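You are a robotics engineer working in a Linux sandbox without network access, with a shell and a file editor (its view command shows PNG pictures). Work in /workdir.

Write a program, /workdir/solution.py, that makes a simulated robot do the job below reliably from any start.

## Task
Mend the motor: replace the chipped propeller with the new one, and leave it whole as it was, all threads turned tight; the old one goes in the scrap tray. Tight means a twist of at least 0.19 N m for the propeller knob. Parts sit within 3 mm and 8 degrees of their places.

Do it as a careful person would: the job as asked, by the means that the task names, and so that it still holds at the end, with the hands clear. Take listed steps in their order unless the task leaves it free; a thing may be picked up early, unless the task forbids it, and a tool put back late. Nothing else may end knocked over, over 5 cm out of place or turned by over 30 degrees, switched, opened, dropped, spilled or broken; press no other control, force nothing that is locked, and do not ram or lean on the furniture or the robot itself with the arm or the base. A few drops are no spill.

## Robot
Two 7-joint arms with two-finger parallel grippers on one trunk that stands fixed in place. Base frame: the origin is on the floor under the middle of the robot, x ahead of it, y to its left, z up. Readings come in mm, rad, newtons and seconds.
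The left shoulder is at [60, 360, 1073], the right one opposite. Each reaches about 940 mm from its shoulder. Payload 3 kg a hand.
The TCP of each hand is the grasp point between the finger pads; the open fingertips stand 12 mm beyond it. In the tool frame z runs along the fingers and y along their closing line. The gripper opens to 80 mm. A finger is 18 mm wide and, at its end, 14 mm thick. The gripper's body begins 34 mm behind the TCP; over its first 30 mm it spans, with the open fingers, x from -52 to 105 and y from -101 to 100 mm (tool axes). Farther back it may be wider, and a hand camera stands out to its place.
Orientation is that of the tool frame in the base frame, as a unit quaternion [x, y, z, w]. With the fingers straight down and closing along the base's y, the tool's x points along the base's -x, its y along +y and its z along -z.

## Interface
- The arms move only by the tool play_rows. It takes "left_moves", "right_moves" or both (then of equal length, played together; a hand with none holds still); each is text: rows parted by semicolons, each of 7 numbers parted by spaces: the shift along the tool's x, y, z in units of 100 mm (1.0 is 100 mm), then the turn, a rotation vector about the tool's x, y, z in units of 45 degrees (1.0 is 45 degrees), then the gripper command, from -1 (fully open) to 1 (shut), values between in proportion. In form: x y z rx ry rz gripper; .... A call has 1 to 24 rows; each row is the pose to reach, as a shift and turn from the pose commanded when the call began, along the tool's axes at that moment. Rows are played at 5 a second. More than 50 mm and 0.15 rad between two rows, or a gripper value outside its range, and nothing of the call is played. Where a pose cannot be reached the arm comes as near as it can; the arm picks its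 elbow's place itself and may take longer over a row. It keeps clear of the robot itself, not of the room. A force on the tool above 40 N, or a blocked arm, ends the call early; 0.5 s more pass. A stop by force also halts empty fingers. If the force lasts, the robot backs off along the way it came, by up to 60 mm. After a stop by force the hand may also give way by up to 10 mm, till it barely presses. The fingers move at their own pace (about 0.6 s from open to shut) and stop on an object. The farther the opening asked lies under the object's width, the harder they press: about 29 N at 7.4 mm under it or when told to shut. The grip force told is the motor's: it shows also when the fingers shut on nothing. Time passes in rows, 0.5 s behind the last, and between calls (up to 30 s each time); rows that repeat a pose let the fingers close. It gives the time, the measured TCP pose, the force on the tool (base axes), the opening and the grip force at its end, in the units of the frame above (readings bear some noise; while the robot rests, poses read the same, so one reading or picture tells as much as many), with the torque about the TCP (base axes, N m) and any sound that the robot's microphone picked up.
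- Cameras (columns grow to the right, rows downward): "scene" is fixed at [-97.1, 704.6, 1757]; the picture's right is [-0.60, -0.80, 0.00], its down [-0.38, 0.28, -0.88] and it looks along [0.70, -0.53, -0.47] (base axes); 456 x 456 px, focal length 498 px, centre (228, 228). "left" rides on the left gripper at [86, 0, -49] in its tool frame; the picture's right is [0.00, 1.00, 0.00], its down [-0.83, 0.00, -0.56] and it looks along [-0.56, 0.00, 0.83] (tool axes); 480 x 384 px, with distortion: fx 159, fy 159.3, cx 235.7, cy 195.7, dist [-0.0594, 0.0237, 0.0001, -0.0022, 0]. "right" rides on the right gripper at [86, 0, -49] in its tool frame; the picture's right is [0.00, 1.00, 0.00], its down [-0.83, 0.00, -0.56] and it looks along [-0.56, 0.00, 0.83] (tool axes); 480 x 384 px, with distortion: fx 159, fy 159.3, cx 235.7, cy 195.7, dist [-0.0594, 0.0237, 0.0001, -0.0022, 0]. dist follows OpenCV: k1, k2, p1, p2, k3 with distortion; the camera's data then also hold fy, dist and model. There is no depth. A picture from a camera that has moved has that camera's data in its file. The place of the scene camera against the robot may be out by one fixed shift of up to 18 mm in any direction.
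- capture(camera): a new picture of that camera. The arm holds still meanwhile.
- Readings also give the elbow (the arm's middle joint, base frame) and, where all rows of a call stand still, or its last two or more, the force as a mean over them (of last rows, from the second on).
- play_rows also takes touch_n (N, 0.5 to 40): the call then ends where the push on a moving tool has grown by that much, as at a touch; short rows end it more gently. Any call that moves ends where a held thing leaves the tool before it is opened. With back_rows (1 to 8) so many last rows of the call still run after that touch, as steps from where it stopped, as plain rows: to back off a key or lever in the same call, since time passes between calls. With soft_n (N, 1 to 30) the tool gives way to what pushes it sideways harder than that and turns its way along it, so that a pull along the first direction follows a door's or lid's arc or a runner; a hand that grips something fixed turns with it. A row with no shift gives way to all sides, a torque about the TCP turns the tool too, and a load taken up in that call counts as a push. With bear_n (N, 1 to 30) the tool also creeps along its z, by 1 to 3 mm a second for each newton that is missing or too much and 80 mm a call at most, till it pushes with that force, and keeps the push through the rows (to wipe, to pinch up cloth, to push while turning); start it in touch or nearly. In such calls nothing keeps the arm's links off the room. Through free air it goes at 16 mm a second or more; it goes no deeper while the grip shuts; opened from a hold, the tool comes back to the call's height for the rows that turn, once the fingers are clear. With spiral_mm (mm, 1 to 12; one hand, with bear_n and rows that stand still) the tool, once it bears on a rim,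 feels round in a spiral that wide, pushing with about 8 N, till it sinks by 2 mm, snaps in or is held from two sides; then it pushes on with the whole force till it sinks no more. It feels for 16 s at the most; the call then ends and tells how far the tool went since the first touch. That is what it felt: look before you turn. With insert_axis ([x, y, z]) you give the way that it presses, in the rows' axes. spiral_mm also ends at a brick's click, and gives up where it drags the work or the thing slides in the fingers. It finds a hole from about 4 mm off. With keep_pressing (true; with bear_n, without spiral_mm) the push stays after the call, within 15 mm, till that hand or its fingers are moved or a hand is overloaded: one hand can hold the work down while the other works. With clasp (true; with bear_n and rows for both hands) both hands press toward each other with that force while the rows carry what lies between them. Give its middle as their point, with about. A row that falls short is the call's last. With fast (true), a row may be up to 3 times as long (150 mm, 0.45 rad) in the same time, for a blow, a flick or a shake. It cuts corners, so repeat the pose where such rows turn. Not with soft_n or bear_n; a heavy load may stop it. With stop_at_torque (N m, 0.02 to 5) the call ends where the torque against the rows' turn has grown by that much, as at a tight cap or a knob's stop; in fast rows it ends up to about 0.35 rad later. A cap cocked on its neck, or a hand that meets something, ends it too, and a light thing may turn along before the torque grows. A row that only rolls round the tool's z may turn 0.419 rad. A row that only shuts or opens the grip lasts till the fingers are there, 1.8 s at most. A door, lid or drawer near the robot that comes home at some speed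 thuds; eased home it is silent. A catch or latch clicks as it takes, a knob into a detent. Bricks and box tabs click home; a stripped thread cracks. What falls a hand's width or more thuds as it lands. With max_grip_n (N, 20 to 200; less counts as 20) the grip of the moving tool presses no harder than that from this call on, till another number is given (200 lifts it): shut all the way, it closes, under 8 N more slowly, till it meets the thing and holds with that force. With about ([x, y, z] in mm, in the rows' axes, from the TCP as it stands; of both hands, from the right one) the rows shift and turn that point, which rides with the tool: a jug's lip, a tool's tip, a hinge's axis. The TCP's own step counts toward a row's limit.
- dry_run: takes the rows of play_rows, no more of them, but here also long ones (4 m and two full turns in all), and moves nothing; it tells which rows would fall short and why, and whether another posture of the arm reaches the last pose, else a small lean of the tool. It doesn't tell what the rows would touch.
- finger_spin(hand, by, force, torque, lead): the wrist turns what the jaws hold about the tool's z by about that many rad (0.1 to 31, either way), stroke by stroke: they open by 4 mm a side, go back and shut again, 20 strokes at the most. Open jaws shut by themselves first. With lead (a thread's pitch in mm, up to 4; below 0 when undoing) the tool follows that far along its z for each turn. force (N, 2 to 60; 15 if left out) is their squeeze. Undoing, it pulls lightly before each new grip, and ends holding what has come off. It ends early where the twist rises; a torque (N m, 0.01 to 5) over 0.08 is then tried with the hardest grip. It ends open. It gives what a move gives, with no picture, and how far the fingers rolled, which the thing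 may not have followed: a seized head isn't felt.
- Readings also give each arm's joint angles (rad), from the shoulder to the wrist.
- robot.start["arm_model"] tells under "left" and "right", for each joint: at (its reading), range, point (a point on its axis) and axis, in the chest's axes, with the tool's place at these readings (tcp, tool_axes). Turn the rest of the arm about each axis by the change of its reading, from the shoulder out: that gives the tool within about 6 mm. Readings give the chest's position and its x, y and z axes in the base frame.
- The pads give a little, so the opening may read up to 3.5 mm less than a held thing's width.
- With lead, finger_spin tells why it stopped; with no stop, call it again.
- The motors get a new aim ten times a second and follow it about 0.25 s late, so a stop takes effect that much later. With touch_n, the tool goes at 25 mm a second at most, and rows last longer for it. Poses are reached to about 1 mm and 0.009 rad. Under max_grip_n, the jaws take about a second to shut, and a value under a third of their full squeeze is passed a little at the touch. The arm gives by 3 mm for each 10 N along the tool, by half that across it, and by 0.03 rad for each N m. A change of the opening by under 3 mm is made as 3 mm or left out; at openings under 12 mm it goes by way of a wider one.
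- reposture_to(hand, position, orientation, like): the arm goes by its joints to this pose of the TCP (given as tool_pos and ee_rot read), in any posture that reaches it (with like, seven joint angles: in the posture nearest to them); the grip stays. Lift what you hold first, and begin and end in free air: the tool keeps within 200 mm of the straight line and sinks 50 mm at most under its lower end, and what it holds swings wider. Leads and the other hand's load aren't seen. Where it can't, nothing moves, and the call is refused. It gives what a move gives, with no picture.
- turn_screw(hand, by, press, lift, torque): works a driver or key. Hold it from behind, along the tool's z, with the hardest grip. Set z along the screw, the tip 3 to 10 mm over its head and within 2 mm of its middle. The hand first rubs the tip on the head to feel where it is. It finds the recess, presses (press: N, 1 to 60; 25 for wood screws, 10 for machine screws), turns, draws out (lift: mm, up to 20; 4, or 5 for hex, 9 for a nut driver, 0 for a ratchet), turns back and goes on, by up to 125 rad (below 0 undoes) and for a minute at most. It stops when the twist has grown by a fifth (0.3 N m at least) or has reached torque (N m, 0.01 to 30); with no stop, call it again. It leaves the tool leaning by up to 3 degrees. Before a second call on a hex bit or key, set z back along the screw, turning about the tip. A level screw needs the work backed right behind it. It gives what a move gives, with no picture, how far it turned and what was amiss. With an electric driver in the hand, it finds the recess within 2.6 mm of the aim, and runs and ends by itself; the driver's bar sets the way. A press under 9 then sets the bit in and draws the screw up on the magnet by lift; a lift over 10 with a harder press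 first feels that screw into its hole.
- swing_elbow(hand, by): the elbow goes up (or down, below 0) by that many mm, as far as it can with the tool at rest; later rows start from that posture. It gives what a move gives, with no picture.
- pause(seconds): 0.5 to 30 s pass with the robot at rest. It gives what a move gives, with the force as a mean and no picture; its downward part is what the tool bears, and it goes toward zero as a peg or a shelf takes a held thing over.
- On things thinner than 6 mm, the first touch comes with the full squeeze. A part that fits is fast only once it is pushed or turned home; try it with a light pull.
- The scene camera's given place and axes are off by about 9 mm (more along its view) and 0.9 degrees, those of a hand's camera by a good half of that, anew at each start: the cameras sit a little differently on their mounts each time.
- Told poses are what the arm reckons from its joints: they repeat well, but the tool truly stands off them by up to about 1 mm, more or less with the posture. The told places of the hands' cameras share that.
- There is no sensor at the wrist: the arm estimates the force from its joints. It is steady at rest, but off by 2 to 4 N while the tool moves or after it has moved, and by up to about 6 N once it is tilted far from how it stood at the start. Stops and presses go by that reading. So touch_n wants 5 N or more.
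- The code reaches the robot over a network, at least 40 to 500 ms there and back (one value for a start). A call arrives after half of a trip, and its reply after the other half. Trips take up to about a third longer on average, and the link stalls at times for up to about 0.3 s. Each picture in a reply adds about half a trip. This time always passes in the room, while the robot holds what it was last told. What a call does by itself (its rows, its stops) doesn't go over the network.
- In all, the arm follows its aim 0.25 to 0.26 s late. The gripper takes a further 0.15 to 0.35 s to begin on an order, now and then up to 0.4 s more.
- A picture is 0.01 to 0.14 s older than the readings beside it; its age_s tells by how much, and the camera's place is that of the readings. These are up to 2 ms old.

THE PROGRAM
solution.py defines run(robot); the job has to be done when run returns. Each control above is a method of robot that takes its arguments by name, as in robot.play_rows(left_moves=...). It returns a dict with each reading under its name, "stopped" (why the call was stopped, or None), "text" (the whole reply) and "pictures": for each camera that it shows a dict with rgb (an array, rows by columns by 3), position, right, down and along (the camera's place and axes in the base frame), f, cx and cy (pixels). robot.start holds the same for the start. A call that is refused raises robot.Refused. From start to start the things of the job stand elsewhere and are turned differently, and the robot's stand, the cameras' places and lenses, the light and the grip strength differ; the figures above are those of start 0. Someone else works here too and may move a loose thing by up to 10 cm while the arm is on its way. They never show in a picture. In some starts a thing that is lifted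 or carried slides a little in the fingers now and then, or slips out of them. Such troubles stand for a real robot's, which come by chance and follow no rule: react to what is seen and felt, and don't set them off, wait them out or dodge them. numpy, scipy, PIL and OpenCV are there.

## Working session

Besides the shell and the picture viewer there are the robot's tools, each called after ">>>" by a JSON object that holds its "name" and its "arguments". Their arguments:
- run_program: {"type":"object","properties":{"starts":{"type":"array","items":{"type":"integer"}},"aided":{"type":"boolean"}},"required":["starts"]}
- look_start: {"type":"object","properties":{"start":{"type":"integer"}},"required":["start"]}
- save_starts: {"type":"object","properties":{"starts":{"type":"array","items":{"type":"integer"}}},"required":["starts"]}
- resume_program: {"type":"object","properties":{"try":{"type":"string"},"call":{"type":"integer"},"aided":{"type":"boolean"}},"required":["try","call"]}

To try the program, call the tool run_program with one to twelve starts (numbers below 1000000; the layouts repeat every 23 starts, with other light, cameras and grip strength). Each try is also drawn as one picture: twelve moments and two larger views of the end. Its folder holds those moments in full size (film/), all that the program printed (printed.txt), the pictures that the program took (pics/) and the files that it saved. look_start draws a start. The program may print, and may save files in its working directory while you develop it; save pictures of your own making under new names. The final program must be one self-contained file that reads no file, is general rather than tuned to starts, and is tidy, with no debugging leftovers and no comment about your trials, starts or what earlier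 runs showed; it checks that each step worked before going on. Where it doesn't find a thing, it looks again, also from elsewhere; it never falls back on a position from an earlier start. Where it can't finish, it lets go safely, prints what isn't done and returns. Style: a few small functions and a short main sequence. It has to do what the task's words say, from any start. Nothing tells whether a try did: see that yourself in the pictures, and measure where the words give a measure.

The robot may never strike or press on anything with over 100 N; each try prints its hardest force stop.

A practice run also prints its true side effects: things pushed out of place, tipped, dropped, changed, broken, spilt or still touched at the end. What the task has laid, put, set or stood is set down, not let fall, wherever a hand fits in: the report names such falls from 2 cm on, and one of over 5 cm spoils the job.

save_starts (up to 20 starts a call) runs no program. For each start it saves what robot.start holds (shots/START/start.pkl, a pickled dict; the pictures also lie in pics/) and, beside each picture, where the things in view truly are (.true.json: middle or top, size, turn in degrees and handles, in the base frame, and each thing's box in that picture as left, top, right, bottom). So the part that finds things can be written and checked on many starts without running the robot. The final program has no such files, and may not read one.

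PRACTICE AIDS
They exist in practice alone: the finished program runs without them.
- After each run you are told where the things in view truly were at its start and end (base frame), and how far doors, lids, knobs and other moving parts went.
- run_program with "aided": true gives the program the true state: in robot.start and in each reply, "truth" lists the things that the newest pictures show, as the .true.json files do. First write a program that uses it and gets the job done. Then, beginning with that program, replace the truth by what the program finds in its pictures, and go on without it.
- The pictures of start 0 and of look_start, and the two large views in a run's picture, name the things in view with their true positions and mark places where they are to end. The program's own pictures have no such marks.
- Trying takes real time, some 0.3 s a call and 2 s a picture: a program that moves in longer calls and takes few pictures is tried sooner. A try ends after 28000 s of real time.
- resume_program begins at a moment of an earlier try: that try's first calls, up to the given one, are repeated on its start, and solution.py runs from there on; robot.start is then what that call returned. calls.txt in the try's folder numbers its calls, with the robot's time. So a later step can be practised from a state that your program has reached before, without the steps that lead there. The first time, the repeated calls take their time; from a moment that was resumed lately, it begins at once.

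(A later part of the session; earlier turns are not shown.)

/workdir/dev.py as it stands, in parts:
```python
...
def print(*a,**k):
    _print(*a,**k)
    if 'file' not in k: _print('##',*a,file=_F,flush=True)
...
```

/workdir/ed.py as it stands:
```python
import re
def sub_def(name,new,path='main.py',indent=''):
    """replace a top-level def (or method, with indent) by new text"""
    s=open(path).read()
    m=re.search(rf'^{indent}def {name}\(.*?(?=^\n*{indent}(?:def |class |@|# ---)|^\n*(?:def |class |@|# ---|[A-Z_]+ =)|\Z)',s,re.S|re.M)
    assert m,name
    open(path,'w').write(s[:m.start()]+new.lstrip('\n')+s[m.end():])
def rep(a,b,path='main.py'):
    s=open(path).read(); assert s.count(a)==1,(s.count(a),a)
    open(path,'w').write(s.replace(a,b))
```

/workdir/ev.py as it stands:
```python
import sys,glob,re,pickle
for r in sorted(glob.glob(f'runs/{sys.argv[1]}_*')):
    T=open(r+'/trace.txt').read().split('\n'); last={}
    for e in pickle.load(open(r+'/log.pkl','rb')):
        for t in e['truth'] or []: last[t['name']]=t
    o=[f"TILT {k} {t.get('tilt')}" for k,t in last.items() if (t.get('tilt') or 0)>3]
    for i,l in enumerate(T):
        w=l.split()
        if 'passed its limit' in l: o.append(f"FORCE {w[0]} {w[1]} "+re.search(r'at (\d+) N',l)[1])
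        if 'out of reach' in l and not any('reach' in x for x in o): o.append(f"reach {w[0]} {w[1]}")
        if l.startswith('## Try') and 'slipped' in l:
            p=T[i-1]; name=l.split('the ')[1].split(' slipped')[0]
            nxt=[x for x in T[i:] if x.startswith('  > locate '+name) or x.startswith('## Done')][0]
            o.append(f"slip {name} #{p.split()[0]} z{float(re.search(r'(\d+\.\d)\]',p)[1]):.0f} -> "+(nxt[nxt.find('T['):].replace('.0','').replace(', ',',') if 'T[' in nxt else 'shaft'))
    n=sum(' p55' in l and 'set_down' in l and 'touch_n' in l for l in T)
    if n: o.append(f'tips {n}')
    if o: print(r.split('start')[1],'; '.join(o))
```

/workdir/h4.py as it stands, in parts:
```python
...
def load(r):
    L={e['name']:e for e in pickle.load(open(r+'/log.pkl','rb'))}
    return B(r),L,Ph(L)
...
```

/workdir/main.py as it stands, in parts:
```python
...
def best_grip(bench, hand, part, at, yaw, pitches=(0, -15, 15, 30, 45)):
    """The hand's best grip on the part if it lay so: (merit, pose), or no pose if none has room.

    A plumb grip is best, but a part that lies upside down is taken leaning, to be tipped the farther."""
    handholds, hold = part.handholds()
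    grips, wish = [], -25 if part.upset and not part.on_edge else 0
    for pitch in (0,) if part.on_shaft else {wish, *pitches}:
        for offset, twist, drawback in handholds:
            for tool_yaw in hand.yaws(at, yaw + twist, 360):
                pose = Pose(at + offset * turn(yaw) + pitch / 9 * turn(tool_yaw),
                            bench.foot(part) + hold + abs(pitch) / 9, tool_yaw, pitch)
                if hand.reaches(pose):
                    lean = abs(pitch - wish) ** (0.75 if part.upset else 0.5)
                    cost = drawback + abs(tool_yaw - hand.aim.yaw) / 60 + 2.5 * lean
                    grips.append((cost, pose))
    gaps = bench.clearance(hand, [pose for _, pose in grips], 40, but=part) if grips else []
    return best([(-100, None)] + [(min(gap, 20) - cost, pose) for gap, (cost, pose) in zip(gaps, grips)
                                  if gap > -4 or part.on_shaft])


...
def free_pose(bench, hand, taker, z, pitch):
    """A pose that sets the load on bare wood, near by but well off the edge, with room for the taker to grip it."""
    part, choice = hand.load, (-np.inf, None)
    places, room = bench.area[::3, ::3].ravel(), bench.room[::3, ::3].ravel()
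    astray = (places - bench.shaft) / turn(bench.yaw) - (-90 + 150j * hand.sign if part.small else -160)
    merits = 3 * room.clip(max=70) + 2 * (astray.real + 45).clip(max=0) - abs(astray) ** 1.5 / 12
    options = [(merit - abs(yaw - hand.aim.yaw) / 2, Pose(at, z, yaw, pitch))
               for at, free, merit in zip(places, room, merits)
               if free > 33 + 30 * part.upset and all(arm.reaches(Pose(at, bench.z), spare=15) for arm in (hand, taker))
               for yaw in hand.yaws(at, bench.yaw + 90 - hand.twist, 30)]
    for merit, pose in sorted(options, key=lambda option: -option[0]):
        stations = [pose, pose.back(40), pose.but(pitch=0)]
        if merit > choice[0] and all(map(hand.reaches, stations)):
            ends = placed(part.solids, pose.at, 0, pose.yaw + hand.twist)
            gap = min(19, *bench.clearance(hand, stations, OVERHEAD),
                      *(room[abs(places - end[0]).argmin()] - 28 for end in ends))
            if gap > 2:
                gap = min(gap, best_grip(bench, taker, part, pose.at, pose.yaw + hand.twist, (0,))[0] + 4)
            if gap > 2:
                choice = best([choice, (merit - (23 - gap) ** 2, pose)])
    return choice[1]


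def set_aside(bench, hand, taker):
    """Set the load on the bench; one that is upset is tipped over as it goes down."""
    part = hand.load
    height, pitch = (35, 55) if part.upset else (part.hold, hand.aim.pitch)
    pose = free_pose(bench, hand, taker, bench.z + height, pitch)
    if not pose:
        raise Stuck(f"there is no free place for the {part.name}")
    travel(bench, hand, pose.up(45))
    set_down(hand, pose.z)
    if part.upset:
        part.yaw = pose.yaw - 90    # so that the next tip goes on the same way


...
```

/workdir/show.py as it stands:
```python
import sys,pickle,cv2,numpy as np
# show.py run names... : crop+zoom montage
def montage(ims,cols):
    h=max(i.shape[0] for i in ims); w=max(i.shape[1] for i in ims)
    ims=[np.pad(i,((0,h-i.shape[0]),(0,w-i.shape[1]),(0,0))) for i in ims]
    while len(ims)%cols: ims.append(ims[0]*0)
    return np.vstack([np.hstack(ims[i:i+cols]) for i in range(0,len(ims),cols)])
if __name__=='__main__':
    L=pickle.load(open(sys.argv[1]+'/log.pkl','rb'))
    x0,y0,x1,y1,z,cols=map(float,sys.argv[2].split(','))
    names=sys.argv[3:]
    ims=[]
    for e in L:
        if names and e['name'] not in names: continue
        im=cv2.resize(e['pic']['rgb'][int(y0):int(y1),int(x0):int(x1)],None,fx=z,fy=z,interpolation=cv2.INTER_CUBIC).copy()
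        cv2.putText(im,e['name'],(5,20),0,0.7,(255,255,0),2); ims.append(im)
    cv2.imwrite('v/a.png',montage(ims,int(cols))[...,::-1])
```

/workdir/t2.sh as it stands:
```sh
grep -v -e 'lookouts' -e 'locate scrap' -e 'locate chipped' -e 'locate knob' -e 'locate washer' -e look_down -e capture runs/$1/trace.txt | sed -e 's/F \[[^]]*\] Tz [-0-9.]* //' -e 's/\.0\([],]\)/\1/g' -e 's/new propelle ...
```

>>> {"name": "run_program", "arguments": {"starts": [100,101,102,103,104,105,106,107,108,109,110,111]}}

```text
start 100: the program ran to its end; ended at 1503 s after 546 calls; force stops 0; side effects: none; picture: runs/035_start100/film.png
truly, at the start (base frame, mm): new propeller middle [536.0, 385.0, 760.0], turned 134.0 degrees; anode washer middle [676.0, 90.0, 1008.0], turned -84.0 degrees; propeller knob middle [677.0, 87.0, 1022.0], turned -84.0 degrees; chipped propeller middle [676.0, 90.0, 983.0], turned -84.0 degrees; scrap tray top [629.0, -203.0, 744.0], turned -95.0 degrees
truly, at the end (base frame, mm): new propeller middle [677.0, 90.0, 983.0], turned -85.0 degrees; anode washer middle [677.0, 90.0, 1008.0], turned 161.0 degrees; propeller knob middle [679.0, 92.0, 1022.0], turned 34.0 degrees; chipped propeller middle [630.0, -203.0, 764.0], turned -90.0 degrees; scrap tray top [629.0, -203.0, 744.0], turned -95.0 degrees
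Done: find the things.
Done: take the knob off.
Done: take the washer off.
Done: scrap the chipped propeller.
Trying again: the new propeller has slid in the fingers.
Trying again: the new propeller has slid in the fingers.
Trying again: the new propeller slipped out of the fingers.
Trying again: the new propeller slipped out of the fingers.
Done: fit the new propeller.
Done: put the washer back.
Done: screw the knob on tight.

start 101: the program ran to its end; ended at 818 s after 232 calls; force stops 0; side effects: none; picture: runs/035_start101/film.png
truly, at the start (base frame, mm): new propeller middle [636.0, 269.0, 760.0], turned -6.0 degrees; anode washer middle [690.0, 90.0, 1008.0], turned -83.0 degrees; propeller knob middle [690.0, 87.0, 1022.0], turned -83.0 degrees; chipped propeller middle [690.0, 90.0, 983.0], turned -83.0 degrees; scrap tray top [696.0, -148.0, 744.0], turned -96.0 degrees
truly, at the end (base frame, mm): new propeller middle [690.0, 89.0, 983.0], turned -84.0 degrees; anode washer middle [689.0, 90.0, 1008.0], turned 162.0 degrees; propeller knob middle [692.0, 92.0, 1022.0], turned 36.0 degrees; chipped propeller middle [684.0, -154.0, 764.0], turned -92.0 degrees; scrap tray top [696.0, -148.0, 744.0], turned -96.0 degrees
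Done: find the things.
Done: take the knob off.
Done: take the washer off.
Done: scrap the chipped propeller.
Done: fit the new propeller.
Done: put the washer back.
Done: screw the knob on tight.

start 102: the program ran to its end; ended at 809 s after 221 calls; force stops 0; side effects: none; picture: runs/035_start102/film.png
truly, at the start (base frame, mm): new propeller middle [775.0, 189.0, 760.0], turned 106.0 degrees; anode washer middle [738.0, -29.0, 1008.0], turned -88.0 degrees; propeller knob middle [739.0, -32.0, 1022.0], turned -88.0 degrees; chipped propeller middle [738.0, -29.0, 983.0], turned -88.0 degrees; scrap tray top [666.0, -279.0, 744.0], turned -113.0 degrees
truly, at the end (base frame, mm): new propeller middle [738.0, -29.0, 983.0], turned 92.0 degrees; anode washer middle [739.0, -29.0, 1008.0], turned -177.0 degrees; propeller knob middle [741.0, -27.0, 1022.0], turned 34.0 degrees; chipped propeller middle [667.0, -279.0, 764.0], turned -108.0 degrees; scrap tray top [666.0, -279.0, 744.0], turned -113.0 degrees
Done: find the things.
Done: take the knob off.
Done: take the washer off.
Done: scrap the chipped propeller.
Done: fit the new propeller.
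Done: put the washer back.
Done: screw the knob on tight.

start 103: the program ran to its end; ended at 825 s after 227 calls; force stops 0; side effects: none; picture: runs/035_start103/film.png
truly, at the start (base frame, mm): new propeller middle [711.0, 277.0, 760.0], turned -170.0 degrees; anode washer middle [715.0, 7.0, 1008.0], turned -94.0 degrees; propeller knob middle [715.0, 4.0, 1022.0], turned -94.0 degrees; chipped propeller middle [715.0, 7.0, 983.0], turned -94.0 degrees; scrap tray top [614.0, -206.0, 744.0], turned -96.0 degrees
truly, at the end (base frame, mm): new propeller middle [716.0, 6.0, 983.0], turned 85.0 degrees; anode washer middle [715.0, 7.0, 1008.0], turned 127.0 degrees; propeller knob middle [718.0, 8.0, 1022.0], turned 26.0 degrees; chipped propeller middle [615.0, -205.0, 764.0], turned -92.0 degrees; scrap tray top [614.0, -206.0, 744.0], turned -96.0 degrees
Done: find the things.
Done: take the knob off.
Done: take the washer off.
Done: scrap the chipped propeller.
Done: fit the new propeller.
Done: put the washer back.
Done: screw the knob on tight.

start 104: the program ran to its end; ended at 1011 s after 348 calls; force stops 0; side effects: none; picture: runs/035_start104/film.png
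truly, at the start (base frame, mm): new propeller middle [632.0, 438.0, 760.0], turned -126.0 degrees; anode washer middle [709.0, 100.0, 1008.0], turned -85.0 degrees; propeller knob middle [710.0, 97.0, 1022.0], turned -85.0 degrees; chipped propeller middle [709.0, 100.0, 983.0], turned -85.0 degrees; scrap tray top [714.0, -204.0, 744.0], turned -97.0 degrees
truly, at the end (base frame, mm): new propeller middle [709.0, 100.0, 983.0], turned 94.0 degrees; anode washer middle [709.0, 100.0, 1008.0], turned -149.0 degrees; propeller knob middle [712.0, 102.0, 1022.0], turned 33.0 degrees; chipped propeller middle [711.0, -208.0, 764.0], turned -94.0 degrees; scrap tray top [714.0, -204.0, 744.0], turned -97.0 degrees
Done: find the things.
Done: take the knob off.
Trying again: the washer slipped out of the fingers.
Done: take the washer off.
Done: scrap the chipped propeller.
Done: fit the new propeller.
Trying again: the washer slipped out of the fingers.
Done: put the washer back.
Trying again: the knob has slid in the fingers.
Trying again: the knob slipped out of the fingers.
Done: screw the knob on tight.

start 105: the program ran to its end; ended at 840 s after 254 calls; force stops 0; side effects: none; picture: runs/035_start105/film.png
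truly, at the start (base frame, mm): new propeller middle [695.0, 454.0, 760.0], turned -25.0 degrees; anode washer middle [699.0, 127.0, 1008.0], turned -84.0 degrees; propeller knob middle [700.0, 124.0, 1022.0], turned -84.0 degrees; chipped propeller middle [699.0, 127.0, 983.0], turned -84.0 degrees; scrap tray top [610.0, -101.0, 744.0], turned -96.0 degrees
truly, at the end (base frame, mm): new propeller middle [699.0, 127.0, 983.0], turned -84.0 degrees; anode washer middle [699.0, 127.0, 1008.0], turned -81.0 degrees; propeller knob middle [702.0, 129.0, 1022.0], turned 36.0 degrees; chipped propeller middle [615.0, -103.0, 764.0], turned -92.0 degrees; scrap tray top [610.0, -101.0, 744.0], turned -96.0 degrees
Done: find the things.
Trying again: the knob slipped out of the fingers.
Done: take the knob off.
Done: take the washer off.
Done: scrap the chipped propeller.
Done: fit the new propeller.
Done: put the washer back.
Trying again: the knob has slid in the fingers.
Done: screw the knob on tight.

start 106: the program ran to its end; ended at 779 s after 205 calls; force stops 0; side effects: none; picture: runs/035_start106/film.png
truly, at the start (base frame, mm): new propeller middle [598.0, 13.0, 760.0], turned 86.0 degrees; anode washer middle [732.0, -83.0, 1008.0], turned -93.0 degrees; propeller knob middle [732.0, -86.0, 1022.0], turned -93.0 degrees; chipped propeller middle [732.0, -83.0, 983.0], turned -93.0 degrees; scrap tray top [637.0, -355.0, 744.0], turned -100.0 degrees
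truly, at the end (base frame, mm): new propeller middle [732.0, -83.0, 983.0], turned 86.0 degrees; anode washer middle [732.0, -83.0, 1008.0], turned -154.0 degrees; propeller knob middle [732.0, -86.0, 1022.0], turned -91.0 degrees; chipped propeller middle [638.0, -355.0, 764.0], turned -96.0 degrees; scrap tray top [637.0, -355.0, 744.0], turned -100.0 degrees
Done: find the things.
Done: take the knob off.
Done: take the washer off.
Done: scrap the chipped propeller.
Done: fit the new propeller.
Done: put the washer back.
Done: screw the knob on tight.

start 107: the program ran to its end; ended at 820 s after 242 calls; force stops 0; side effects: none; picture: runs/035_start107/film.png
truly, at the start (base frame, mm): new propeller middle [712.0, 445.0, 760.0], turned 73.0 degrees; anode washer middle [781.0, 153.0, 1008.0], turned -85.0 degrees; propeller knob middle [782.0, 150.0, 1022.0], turned -85.0 degrees; chipped propeller middle [781.0, 153.0, 983.0], turned -85.0 degrees; scrap tray top [761.0, -142.0, 744.0], turned -56.0 degrees
truly, at the end (base frame, mm): new propeller middle [782.0, 153.0, 983.0], turned -85.0 degrees; anode washer middle [781.0, 153.0, 1008.0], turned 155.0 degrees; propeller knob middle [779.0, 155.0, 1022.0], turned 138.0 degrees; chipped propeller middle [758.0, -141.0, 764.0], turned -52.0 degrees; scrap tray top [761.0, -142.0, 744.0], turned -56.0 degrees
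Done: find the things.
Done: take the knob off.
Done: take the washer off.
Done: scrap the chipped propeller.
Done: fit the new propeller.
Done: put the washer back.
Done: screw the knob on tight.

start 108: the program ran to its end; ended at 817 s after 250 calls; force stops 0; side effects: none; picture: runs/035_start108/film.png
truly, at the start (base frame, mm): new propeller middle [626.0, 175.0, 760.0], turned -171.0 degrees; anode washer middle [682.0, -58.0, 1008.0], turned -85.0 degrees; propeller knob middle [683.0, -61.0, 1022.0], turned -85.0 degrees; chipped propeller middle [682.0, -58.0, 983.0], turned -85.0 degrees; scrap tray top [700.0, -302.0, 744.0], turned -116.0 degrees
truly, at the end (base frame, mm): new propeller middle [682.0, -58.0, 983.0], turned -87.0 degrees; anode washer middle [683.0, -58.0, 1008.0], turned -147.0 degrees; propeller knob middle [683.0, -61.0, 1022.0], turned -87.0 degrees; chipped propeller middle [679.0, -297.0, 764.0], turned -113.0 degrees; scrap tray top [698.0, -301.0, 744.0], turned -116.0 degrees
Done: find the things.
Done: take the knob off.
Done: take the washer off.
Done: scrap the chipped propeller.
Done: fit the new propeller.
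Done: put the washer back.
Trying again: the knob has slid in the fingers.
Trying again: the knob slipped out of the fingers.
Done: screw the knob on tight.

start 109: the program ran to its end; ended at 839 s after 231 calls; force stops 0; side effects: none; picture: runs/035_start109/film.png
truly, at the start (base frame, mm): new propeller middle [574.0, 216.0, 760.0], turned -116.0 degrees; anode washer middle [700.0, 114.0, 1008.0], turned -87.0 degrees; propeller knob middle [700.0, 111.0, 1022.0], turned -87.0 degrees; chipped propeller middle [700.0, 114.0, 983.0], turned -87.0 degrees; scrap tray top [617.0, -192.0, 744.0], turned -105.0 degrees
truly, at the end (base frame, mm): new propeller middle [700.0, 113.0, 983.0], turned -88.0 degrees; anode washer middle [700.0, 113.0, 1008.0], turned -117.0 degrees; propeller knob middle [703.0, 115.0, 1022.0], turned 32.0 degrees; chipped propeller middle [625.0, -192.0, 764.0], turned -100.0 degrees; scrap tray top [617.0, -192.0, 744.0], turned -105.0 degrees
Done: find the things.
Done: take the knob off.
Done: take the washer off.
Done: scrap the chipped propeller.
Done: fit the new propeller.
Done: put the washer back.
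Done: screw the knob on tight.

start 110: the program ran to its end; ended at 875 s after 258 calls; force stops 0; side effects: none; picture: runs/035_start110/film.png
truly, at the start (base frame, mm): new propeller middle [703.0, 209.0, 760.0], turned 6.0 degrees; anode washer middle [747.0, 37.0, 1008.0], turned -94.0 degrees; propeller knob middle [747.0, 34.0, 1022.0], turned -94.0 degrees; chipped propeller middle [747.0, 37.0, 983.0], turned -94.0 degrees; scrap tray top [619.0, -234.0, 744.0], turned -101.0 degrees
truly, at the end (base frame, mm): new propeller middle [747.0, 37.0, 983.0], turned 86.0 degrees; anode washer middle [747.0, 37.0, 1008.0], turned -124.0 degrees; propeller knob middle [750.0, 38.0, 1022.0], turned 27.0 degrees; chipped propeller middle [623.0, -239.0, 764.0], turned -96.0 degrees; scrap tray top [619.0, -234.0, 744.0], turned -101.0 degrees
Done: find the things.
Done: take the knob off.
Done: take the washer off.
Done: scrap the chipped propeller.
Done: fit the new propeller.
Done: put the washer back.
Trying again: the knob slipped out of the fingers.
Done: screw the knob on tight.

start 111: the program ran to its end; ended at 955 s after 305 calls; force stops 0; side effects: none; picture: runs/035_start111/film.png
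truly, at the start (base frame, mm): new propeller middle [772.0, 29.0, 760.0], turned 115.0 degrees; anode washer middle [749.0, -175.0, 1008.0], turned -95.0 degrees; propeller knob middle [749.0, -178.0, 1022.0], turned -95.0 degrees; chipped propeller middle [749.0, -175.0, 983.0], turned -95.0 degrees; scrap tray top [721.0, -428.0, 744.0], turned -127.0 degrees
truly, at the end (base frame, mm): new propeller middle [749.0, -175.0, 983.0], turned 85.0 degrees; anode washer middle [750.0, -176.0, 1008.0], turned -128.0 degrees; propeller knob middle [747.0, -174.0, 1022.0], turned 142.0 degrees; chipped propeller middle [708.0, -422.0, 764.0], turned -122.0 degrees
Done: find the things.
Done: take the knob off.
Done: take the washer off.
Done: scrap the chipped propeller.
Trying again: the new propeller has slid in the fingers.
Done: fit the new propeller.
Done: put the washer back.
Trying again: the knob has slid in the fingers.
Trying again: the knob has slid in the fingers.
Done: screw the knob on tight.
```

View /workdir/runs/035_start100/film.png

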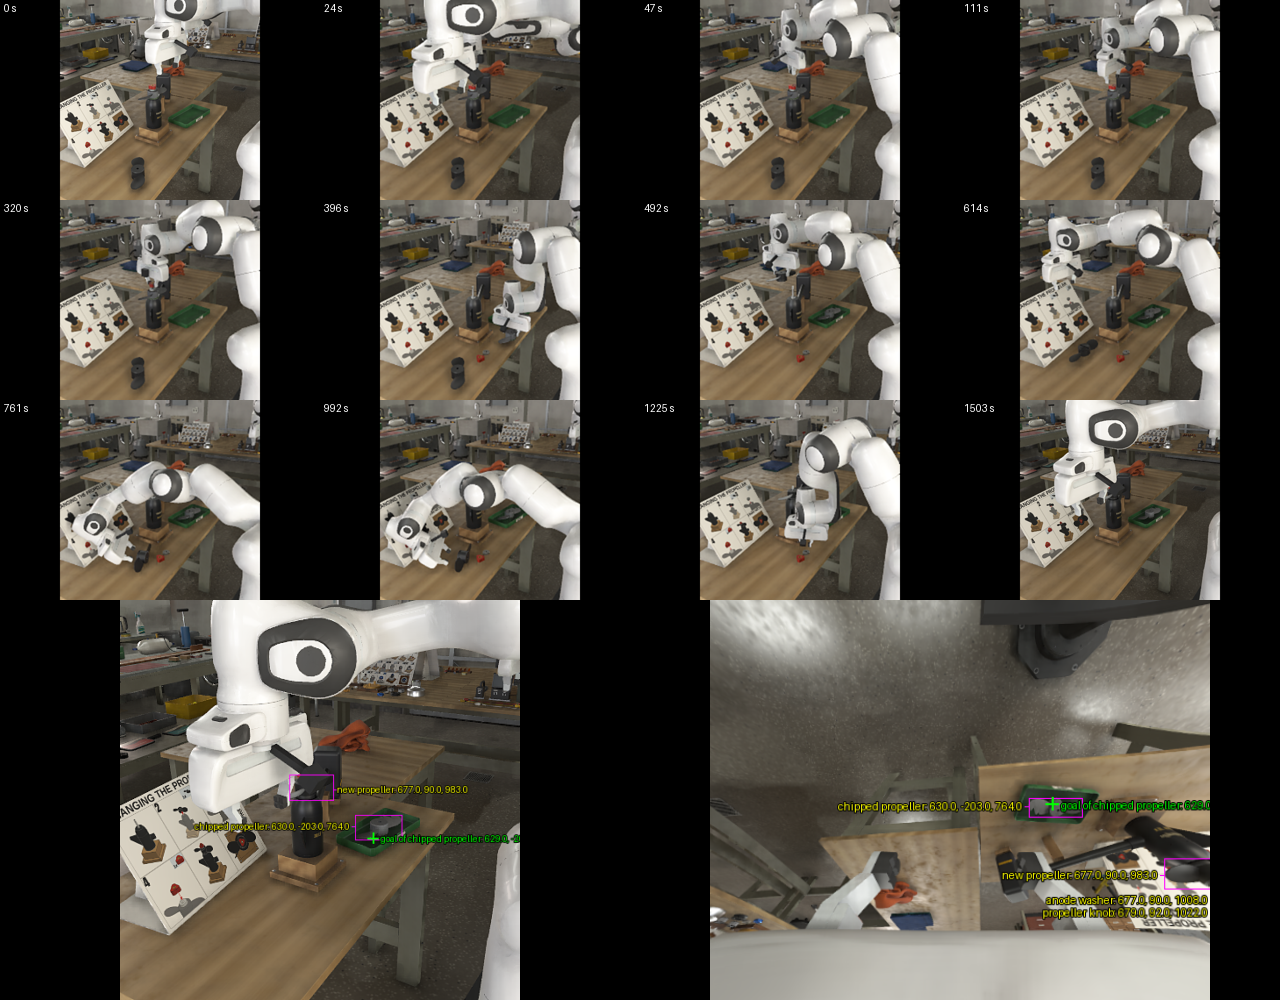

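```bash
cd /workdir; ls runs/035_start100 runs/035_start100/pics | head -12; ls runs/035_start100/pics | wc -l; cat runs/035_start100/printed.txt | tail -3
```

```text
runs/035_start100:
calls.txt
film
film.png
pics
printed.txt
solution.py

runs/035_start100/pics:
000_left.json
000_left.png
000_right.json
188
Done: fit the new propeller.
Done: put the washer back.
Done: screw the knob on tight.
```

```bash
cd /workdir && cat > c9.py <<'EOF'
import glob,json,cv2,numpy as np,sys
from show import montage
ims=[]
for f in sorted(glob.glob(f'runs/{sys.argv[1]}/pics/*_left.json')):
    d=json.load(open(f)); p=d['position']; n=int(f.split('/')[-1][:3])
    if 880<p[2]<920 and n>int(sys.argv[2]):
        im=cv2.imread(f[:-4]+'png')[0:190,130:350].copy(); cv2.putText(im,f'{n} {p[0]:.0f},{p[1]:.0f} {np.degrees(np.arctan2(-d["right"][0],d["right"][1])):.0f}',(3,14),0,.45,(0,255,255)); ims.append(cv2.imread(f[:-4]+'png')[190:384,130:350].copy()); cv2.putText(ims[-1],f'{n} {p[0]:.0f},{p[1]:.0f} {np.degrees(np.arctan2(-d["right"][0],d["right"][1])):.0f}',(3,14),0,.45,(0,255,255)); ims[-1]=im
print(len(ims))
cv2.imwrite('v/a.png',montage(ims,5))
EOF
python3 c9.py 035_start100 0
```

```text
9
```

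View /workdir/v/a.png

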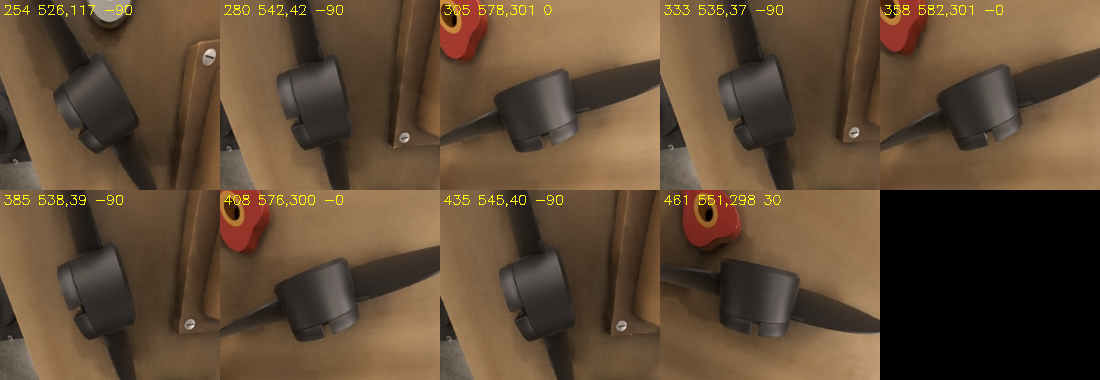

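```bash
cd /workdir && cat > e1.py <<'EOF'
from ed import *
rep('''    A plumb grip is best, but a part that lies upside down is taken leaning, to be tipped the farther."""''','''    A plumb grip is best, but an upset part is taken leaning, to be tipped the farther."""''')
rep('''-25 if part.upset and not part.on_edge else 0''','''-5 if part.on_edge else -25 if part.upset else 0''')
rep('''(35, 55) if part.upset''','''(36, 60) if part.upset''')
rep('''hand.sign if part.small else -160)''','''hand.sign if hand is taker else -160)''')
EOF
python3 e1.py; sed -i "s/' p55' in l/' p60' in l/" ev.py; cat main.py x3.py dev.py > solution.py; python3 -c "import solution"
```

```text
(no output)
```

>>> {"name": "resume_program", "arguments": {"try": "022_start59", "call": 217, "aided": true}}

```text
start 59: the program ran to its end; ended at 980 s after 153 calls; force stops 0; side effects: none; picture: runs/036_start59/film.png
truly, at the start (base frame, mm): new propeller middle [694.0, 454.0, 760.0], turned -25.0 degrees; anode washer middle [699.0, 127.0, 1008.0], turned -84.0 degrees; propeller knob middle [700.0, 124.0, 1022.0], turned -84.0 degrees; chipped propeller middle [699.0, 127.0, 983.0], turned -84.0 degrees; scrap tray top [610.0, -101.0, 744.0], turned -96.0 degrees
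truly, at the end (base frame, mm): new propeller middle [700.0, 127.0, 983.0], turned -85.0 degrees; anode washer middle [531.0, 275.0, 745.0], turned -107.0 degrees; propeller knob middle [592.0, 299.0, 748.0], turned -2.0 degrees; chipped propeller middle [612.0, -100.0, 764.0], turned -92.0 degrees; scrap tray top [610.0, -101.0, 744.0], turned -96.0 degrees; scrap tray middle [610.0, -101.0, 754.0], turned -96.0 degrees
inverted
all done
```

```bash
cd /workdir && ./t2.sh 036_start59 70 | grep -v -e 's600' -e ' w [67][0-9.]* 0.[0-9] *$' | cut -c1-120
```

```text
  > locate  True n1 s102 [0.02, 0.85] (659.3,415.3) y-51.0 EDGE UPSET T[659, 416, 769] y-48.0 t88
  > hover  (673.7,427.0) y-141 p-5 gap 82
21 take/grip_part l t697 [673.4, 426.8, 774.2] y-141.1 p-5 w 70.9 0.0 touch_n=7  
26 set_aside/set_down l t710 [581.4, 385.6, 788.6] y65.4 p60 w 55.4 33.6 touch_n=7 ['touch'] T[582, 389, 769] y154.0 t15
27 set_aside/set_down l t711 [581.6, 385.2, 788.4] y66.2 p60 w 55.4 33.1 touch_n=7 ['touch'] T[582, 388, 769] y153.0 t15
  > locate  True n1 s102 [0.78, 0.7] (579.9,385.9) y-14.1 T[581, 386, 760] y158.0 t180
## inverted
  > hover  (579.9,385.9) y-14 p0 gap 19
  > locate  True n1 s0 [0.76] (581.7,385.9) y-13.1 T[581, 386, 760] y158.0 t180
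  > inspect  True bore [0.45] (581.7,385.9) y-7.6 UPSET T[581, 386, 760] y158.0 t180
  > hover  (582.1,388.7) y-98 p-25 gap 65
41 take/grip_part l t742 [581.9, 389.2, 782.1] y-97.7 p-25 w 70.9 0.1 touch_n=7  
46 set_aside/set_down l t756 [648.6, 467.6, 785.7] y66.0 p60 w 55.4 32.9 touch_n=7 ['touch'] T[640, 448, 780] y-25.0 t95
47 set_aside/set_down l t757 [648.5, 467.6, 784.5] y66.3 p60 w 55.4 32.4 touch_n=7 ['touch'] T[640, 448, 780] y-24.0 t92
48 set_aside/set_down l t758 [649.3, 467.3, 782.7] y65.6 p60 w 55.4 33.3 touch_n=7 ['touch'] T[640, 448, 779] y-24.0 t90
49 set_aside/set_down l t759 [648.2, 467.8, 780.7] y66.0 p60 w 55.4 32.7 touch_n=7 ['touch'] T[639, 448, 778] y-23.0 t86
  > locate  True n1 s102 [0.01, 0.79] (642.2,443.2) y-26.1 EDGE UPSET T[639, 443, 769] y-23.0 t88
  > hover  (649.9,458.9) y64 p-5 gap 62
69 take/grip_part l t802 [650, 460.1, 773.7] y63.7 p-5 w 70.9 0.2 touch_n=7  
73 set_aside/set_down l t811 [675.5, 351, 768.6] y65.3 p60 w 55.4 33.1 touch_n=7  T[670, 339, 784] y-21.0 t23
  > locate  True n1 s102 [0.02, 0.82] (657,327.6) y-39.2 EDGE UPSET T[657, 327, 769] y-37.0 t88
  > hover  (668.1,341.1) y51 p-5 gap 38
92 take/grip_part l t855 [667.6, 341.7, 774.6] y50.4 p-5 w 70.9 0.1 touch_n=7  
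99 set_aside/set_down l t868 [532.6, 425.7, 768.3] y5.2 p60 w 55.4 32.8 touch_n=7  T[520, 424, 782] y-81.0 t23
  > locate  True n1 s102 [0.48, 0.87] (506.4,436.7) y-104.4 EDGE UPSET T[507, 433, 769] y-101.0 t88
  > hover  (523.3,432.4) y-14 p-5 gap 80
114 take/grip_part l t898 [523.2, 432.2, 774] y-14.6 p-5 w 70.9 0.1 touch_n=7  
120 set_aside/set_down l t910 [676.3, 350.3, 768.3] y66.3 p60 w 55.6 33.8 touch_n=7  T[672, 339, 781] y-19.0 t24
  > locate  True n1 s102 [0.88, 0.69] (705.8,380.3) y-7.2 T[705, 380, 760] y-8.0 t0
  > hover  (705.8,380.3) y-7 p0 gap 44
  > locate  True n1 s0 [0.9] (706.8,380.3) y-6.2 T[705, 380, 760] y-8.0 t0
  > inspect  True bore [0.59] (705.4,380.3) y-8.0 T[705, 380, 760] y-8.0 t0
  > hover  (705.4,380.3) y-8 p0 gap 44
135 take/grip_part l t942 [705.3, 380.4, 773.4] y-7.8 w 70.6 0.1 touch_n=7  
  > see_hole bore 0.59 offset (0,0.0) T[706, 381, 760] y-8.0 t0
  > see_hole bore 0.54 offset (-0.2,0.2) T[700, 125, 1067] y-84.0 t0
  > probe  proud 0.6
## all done
```

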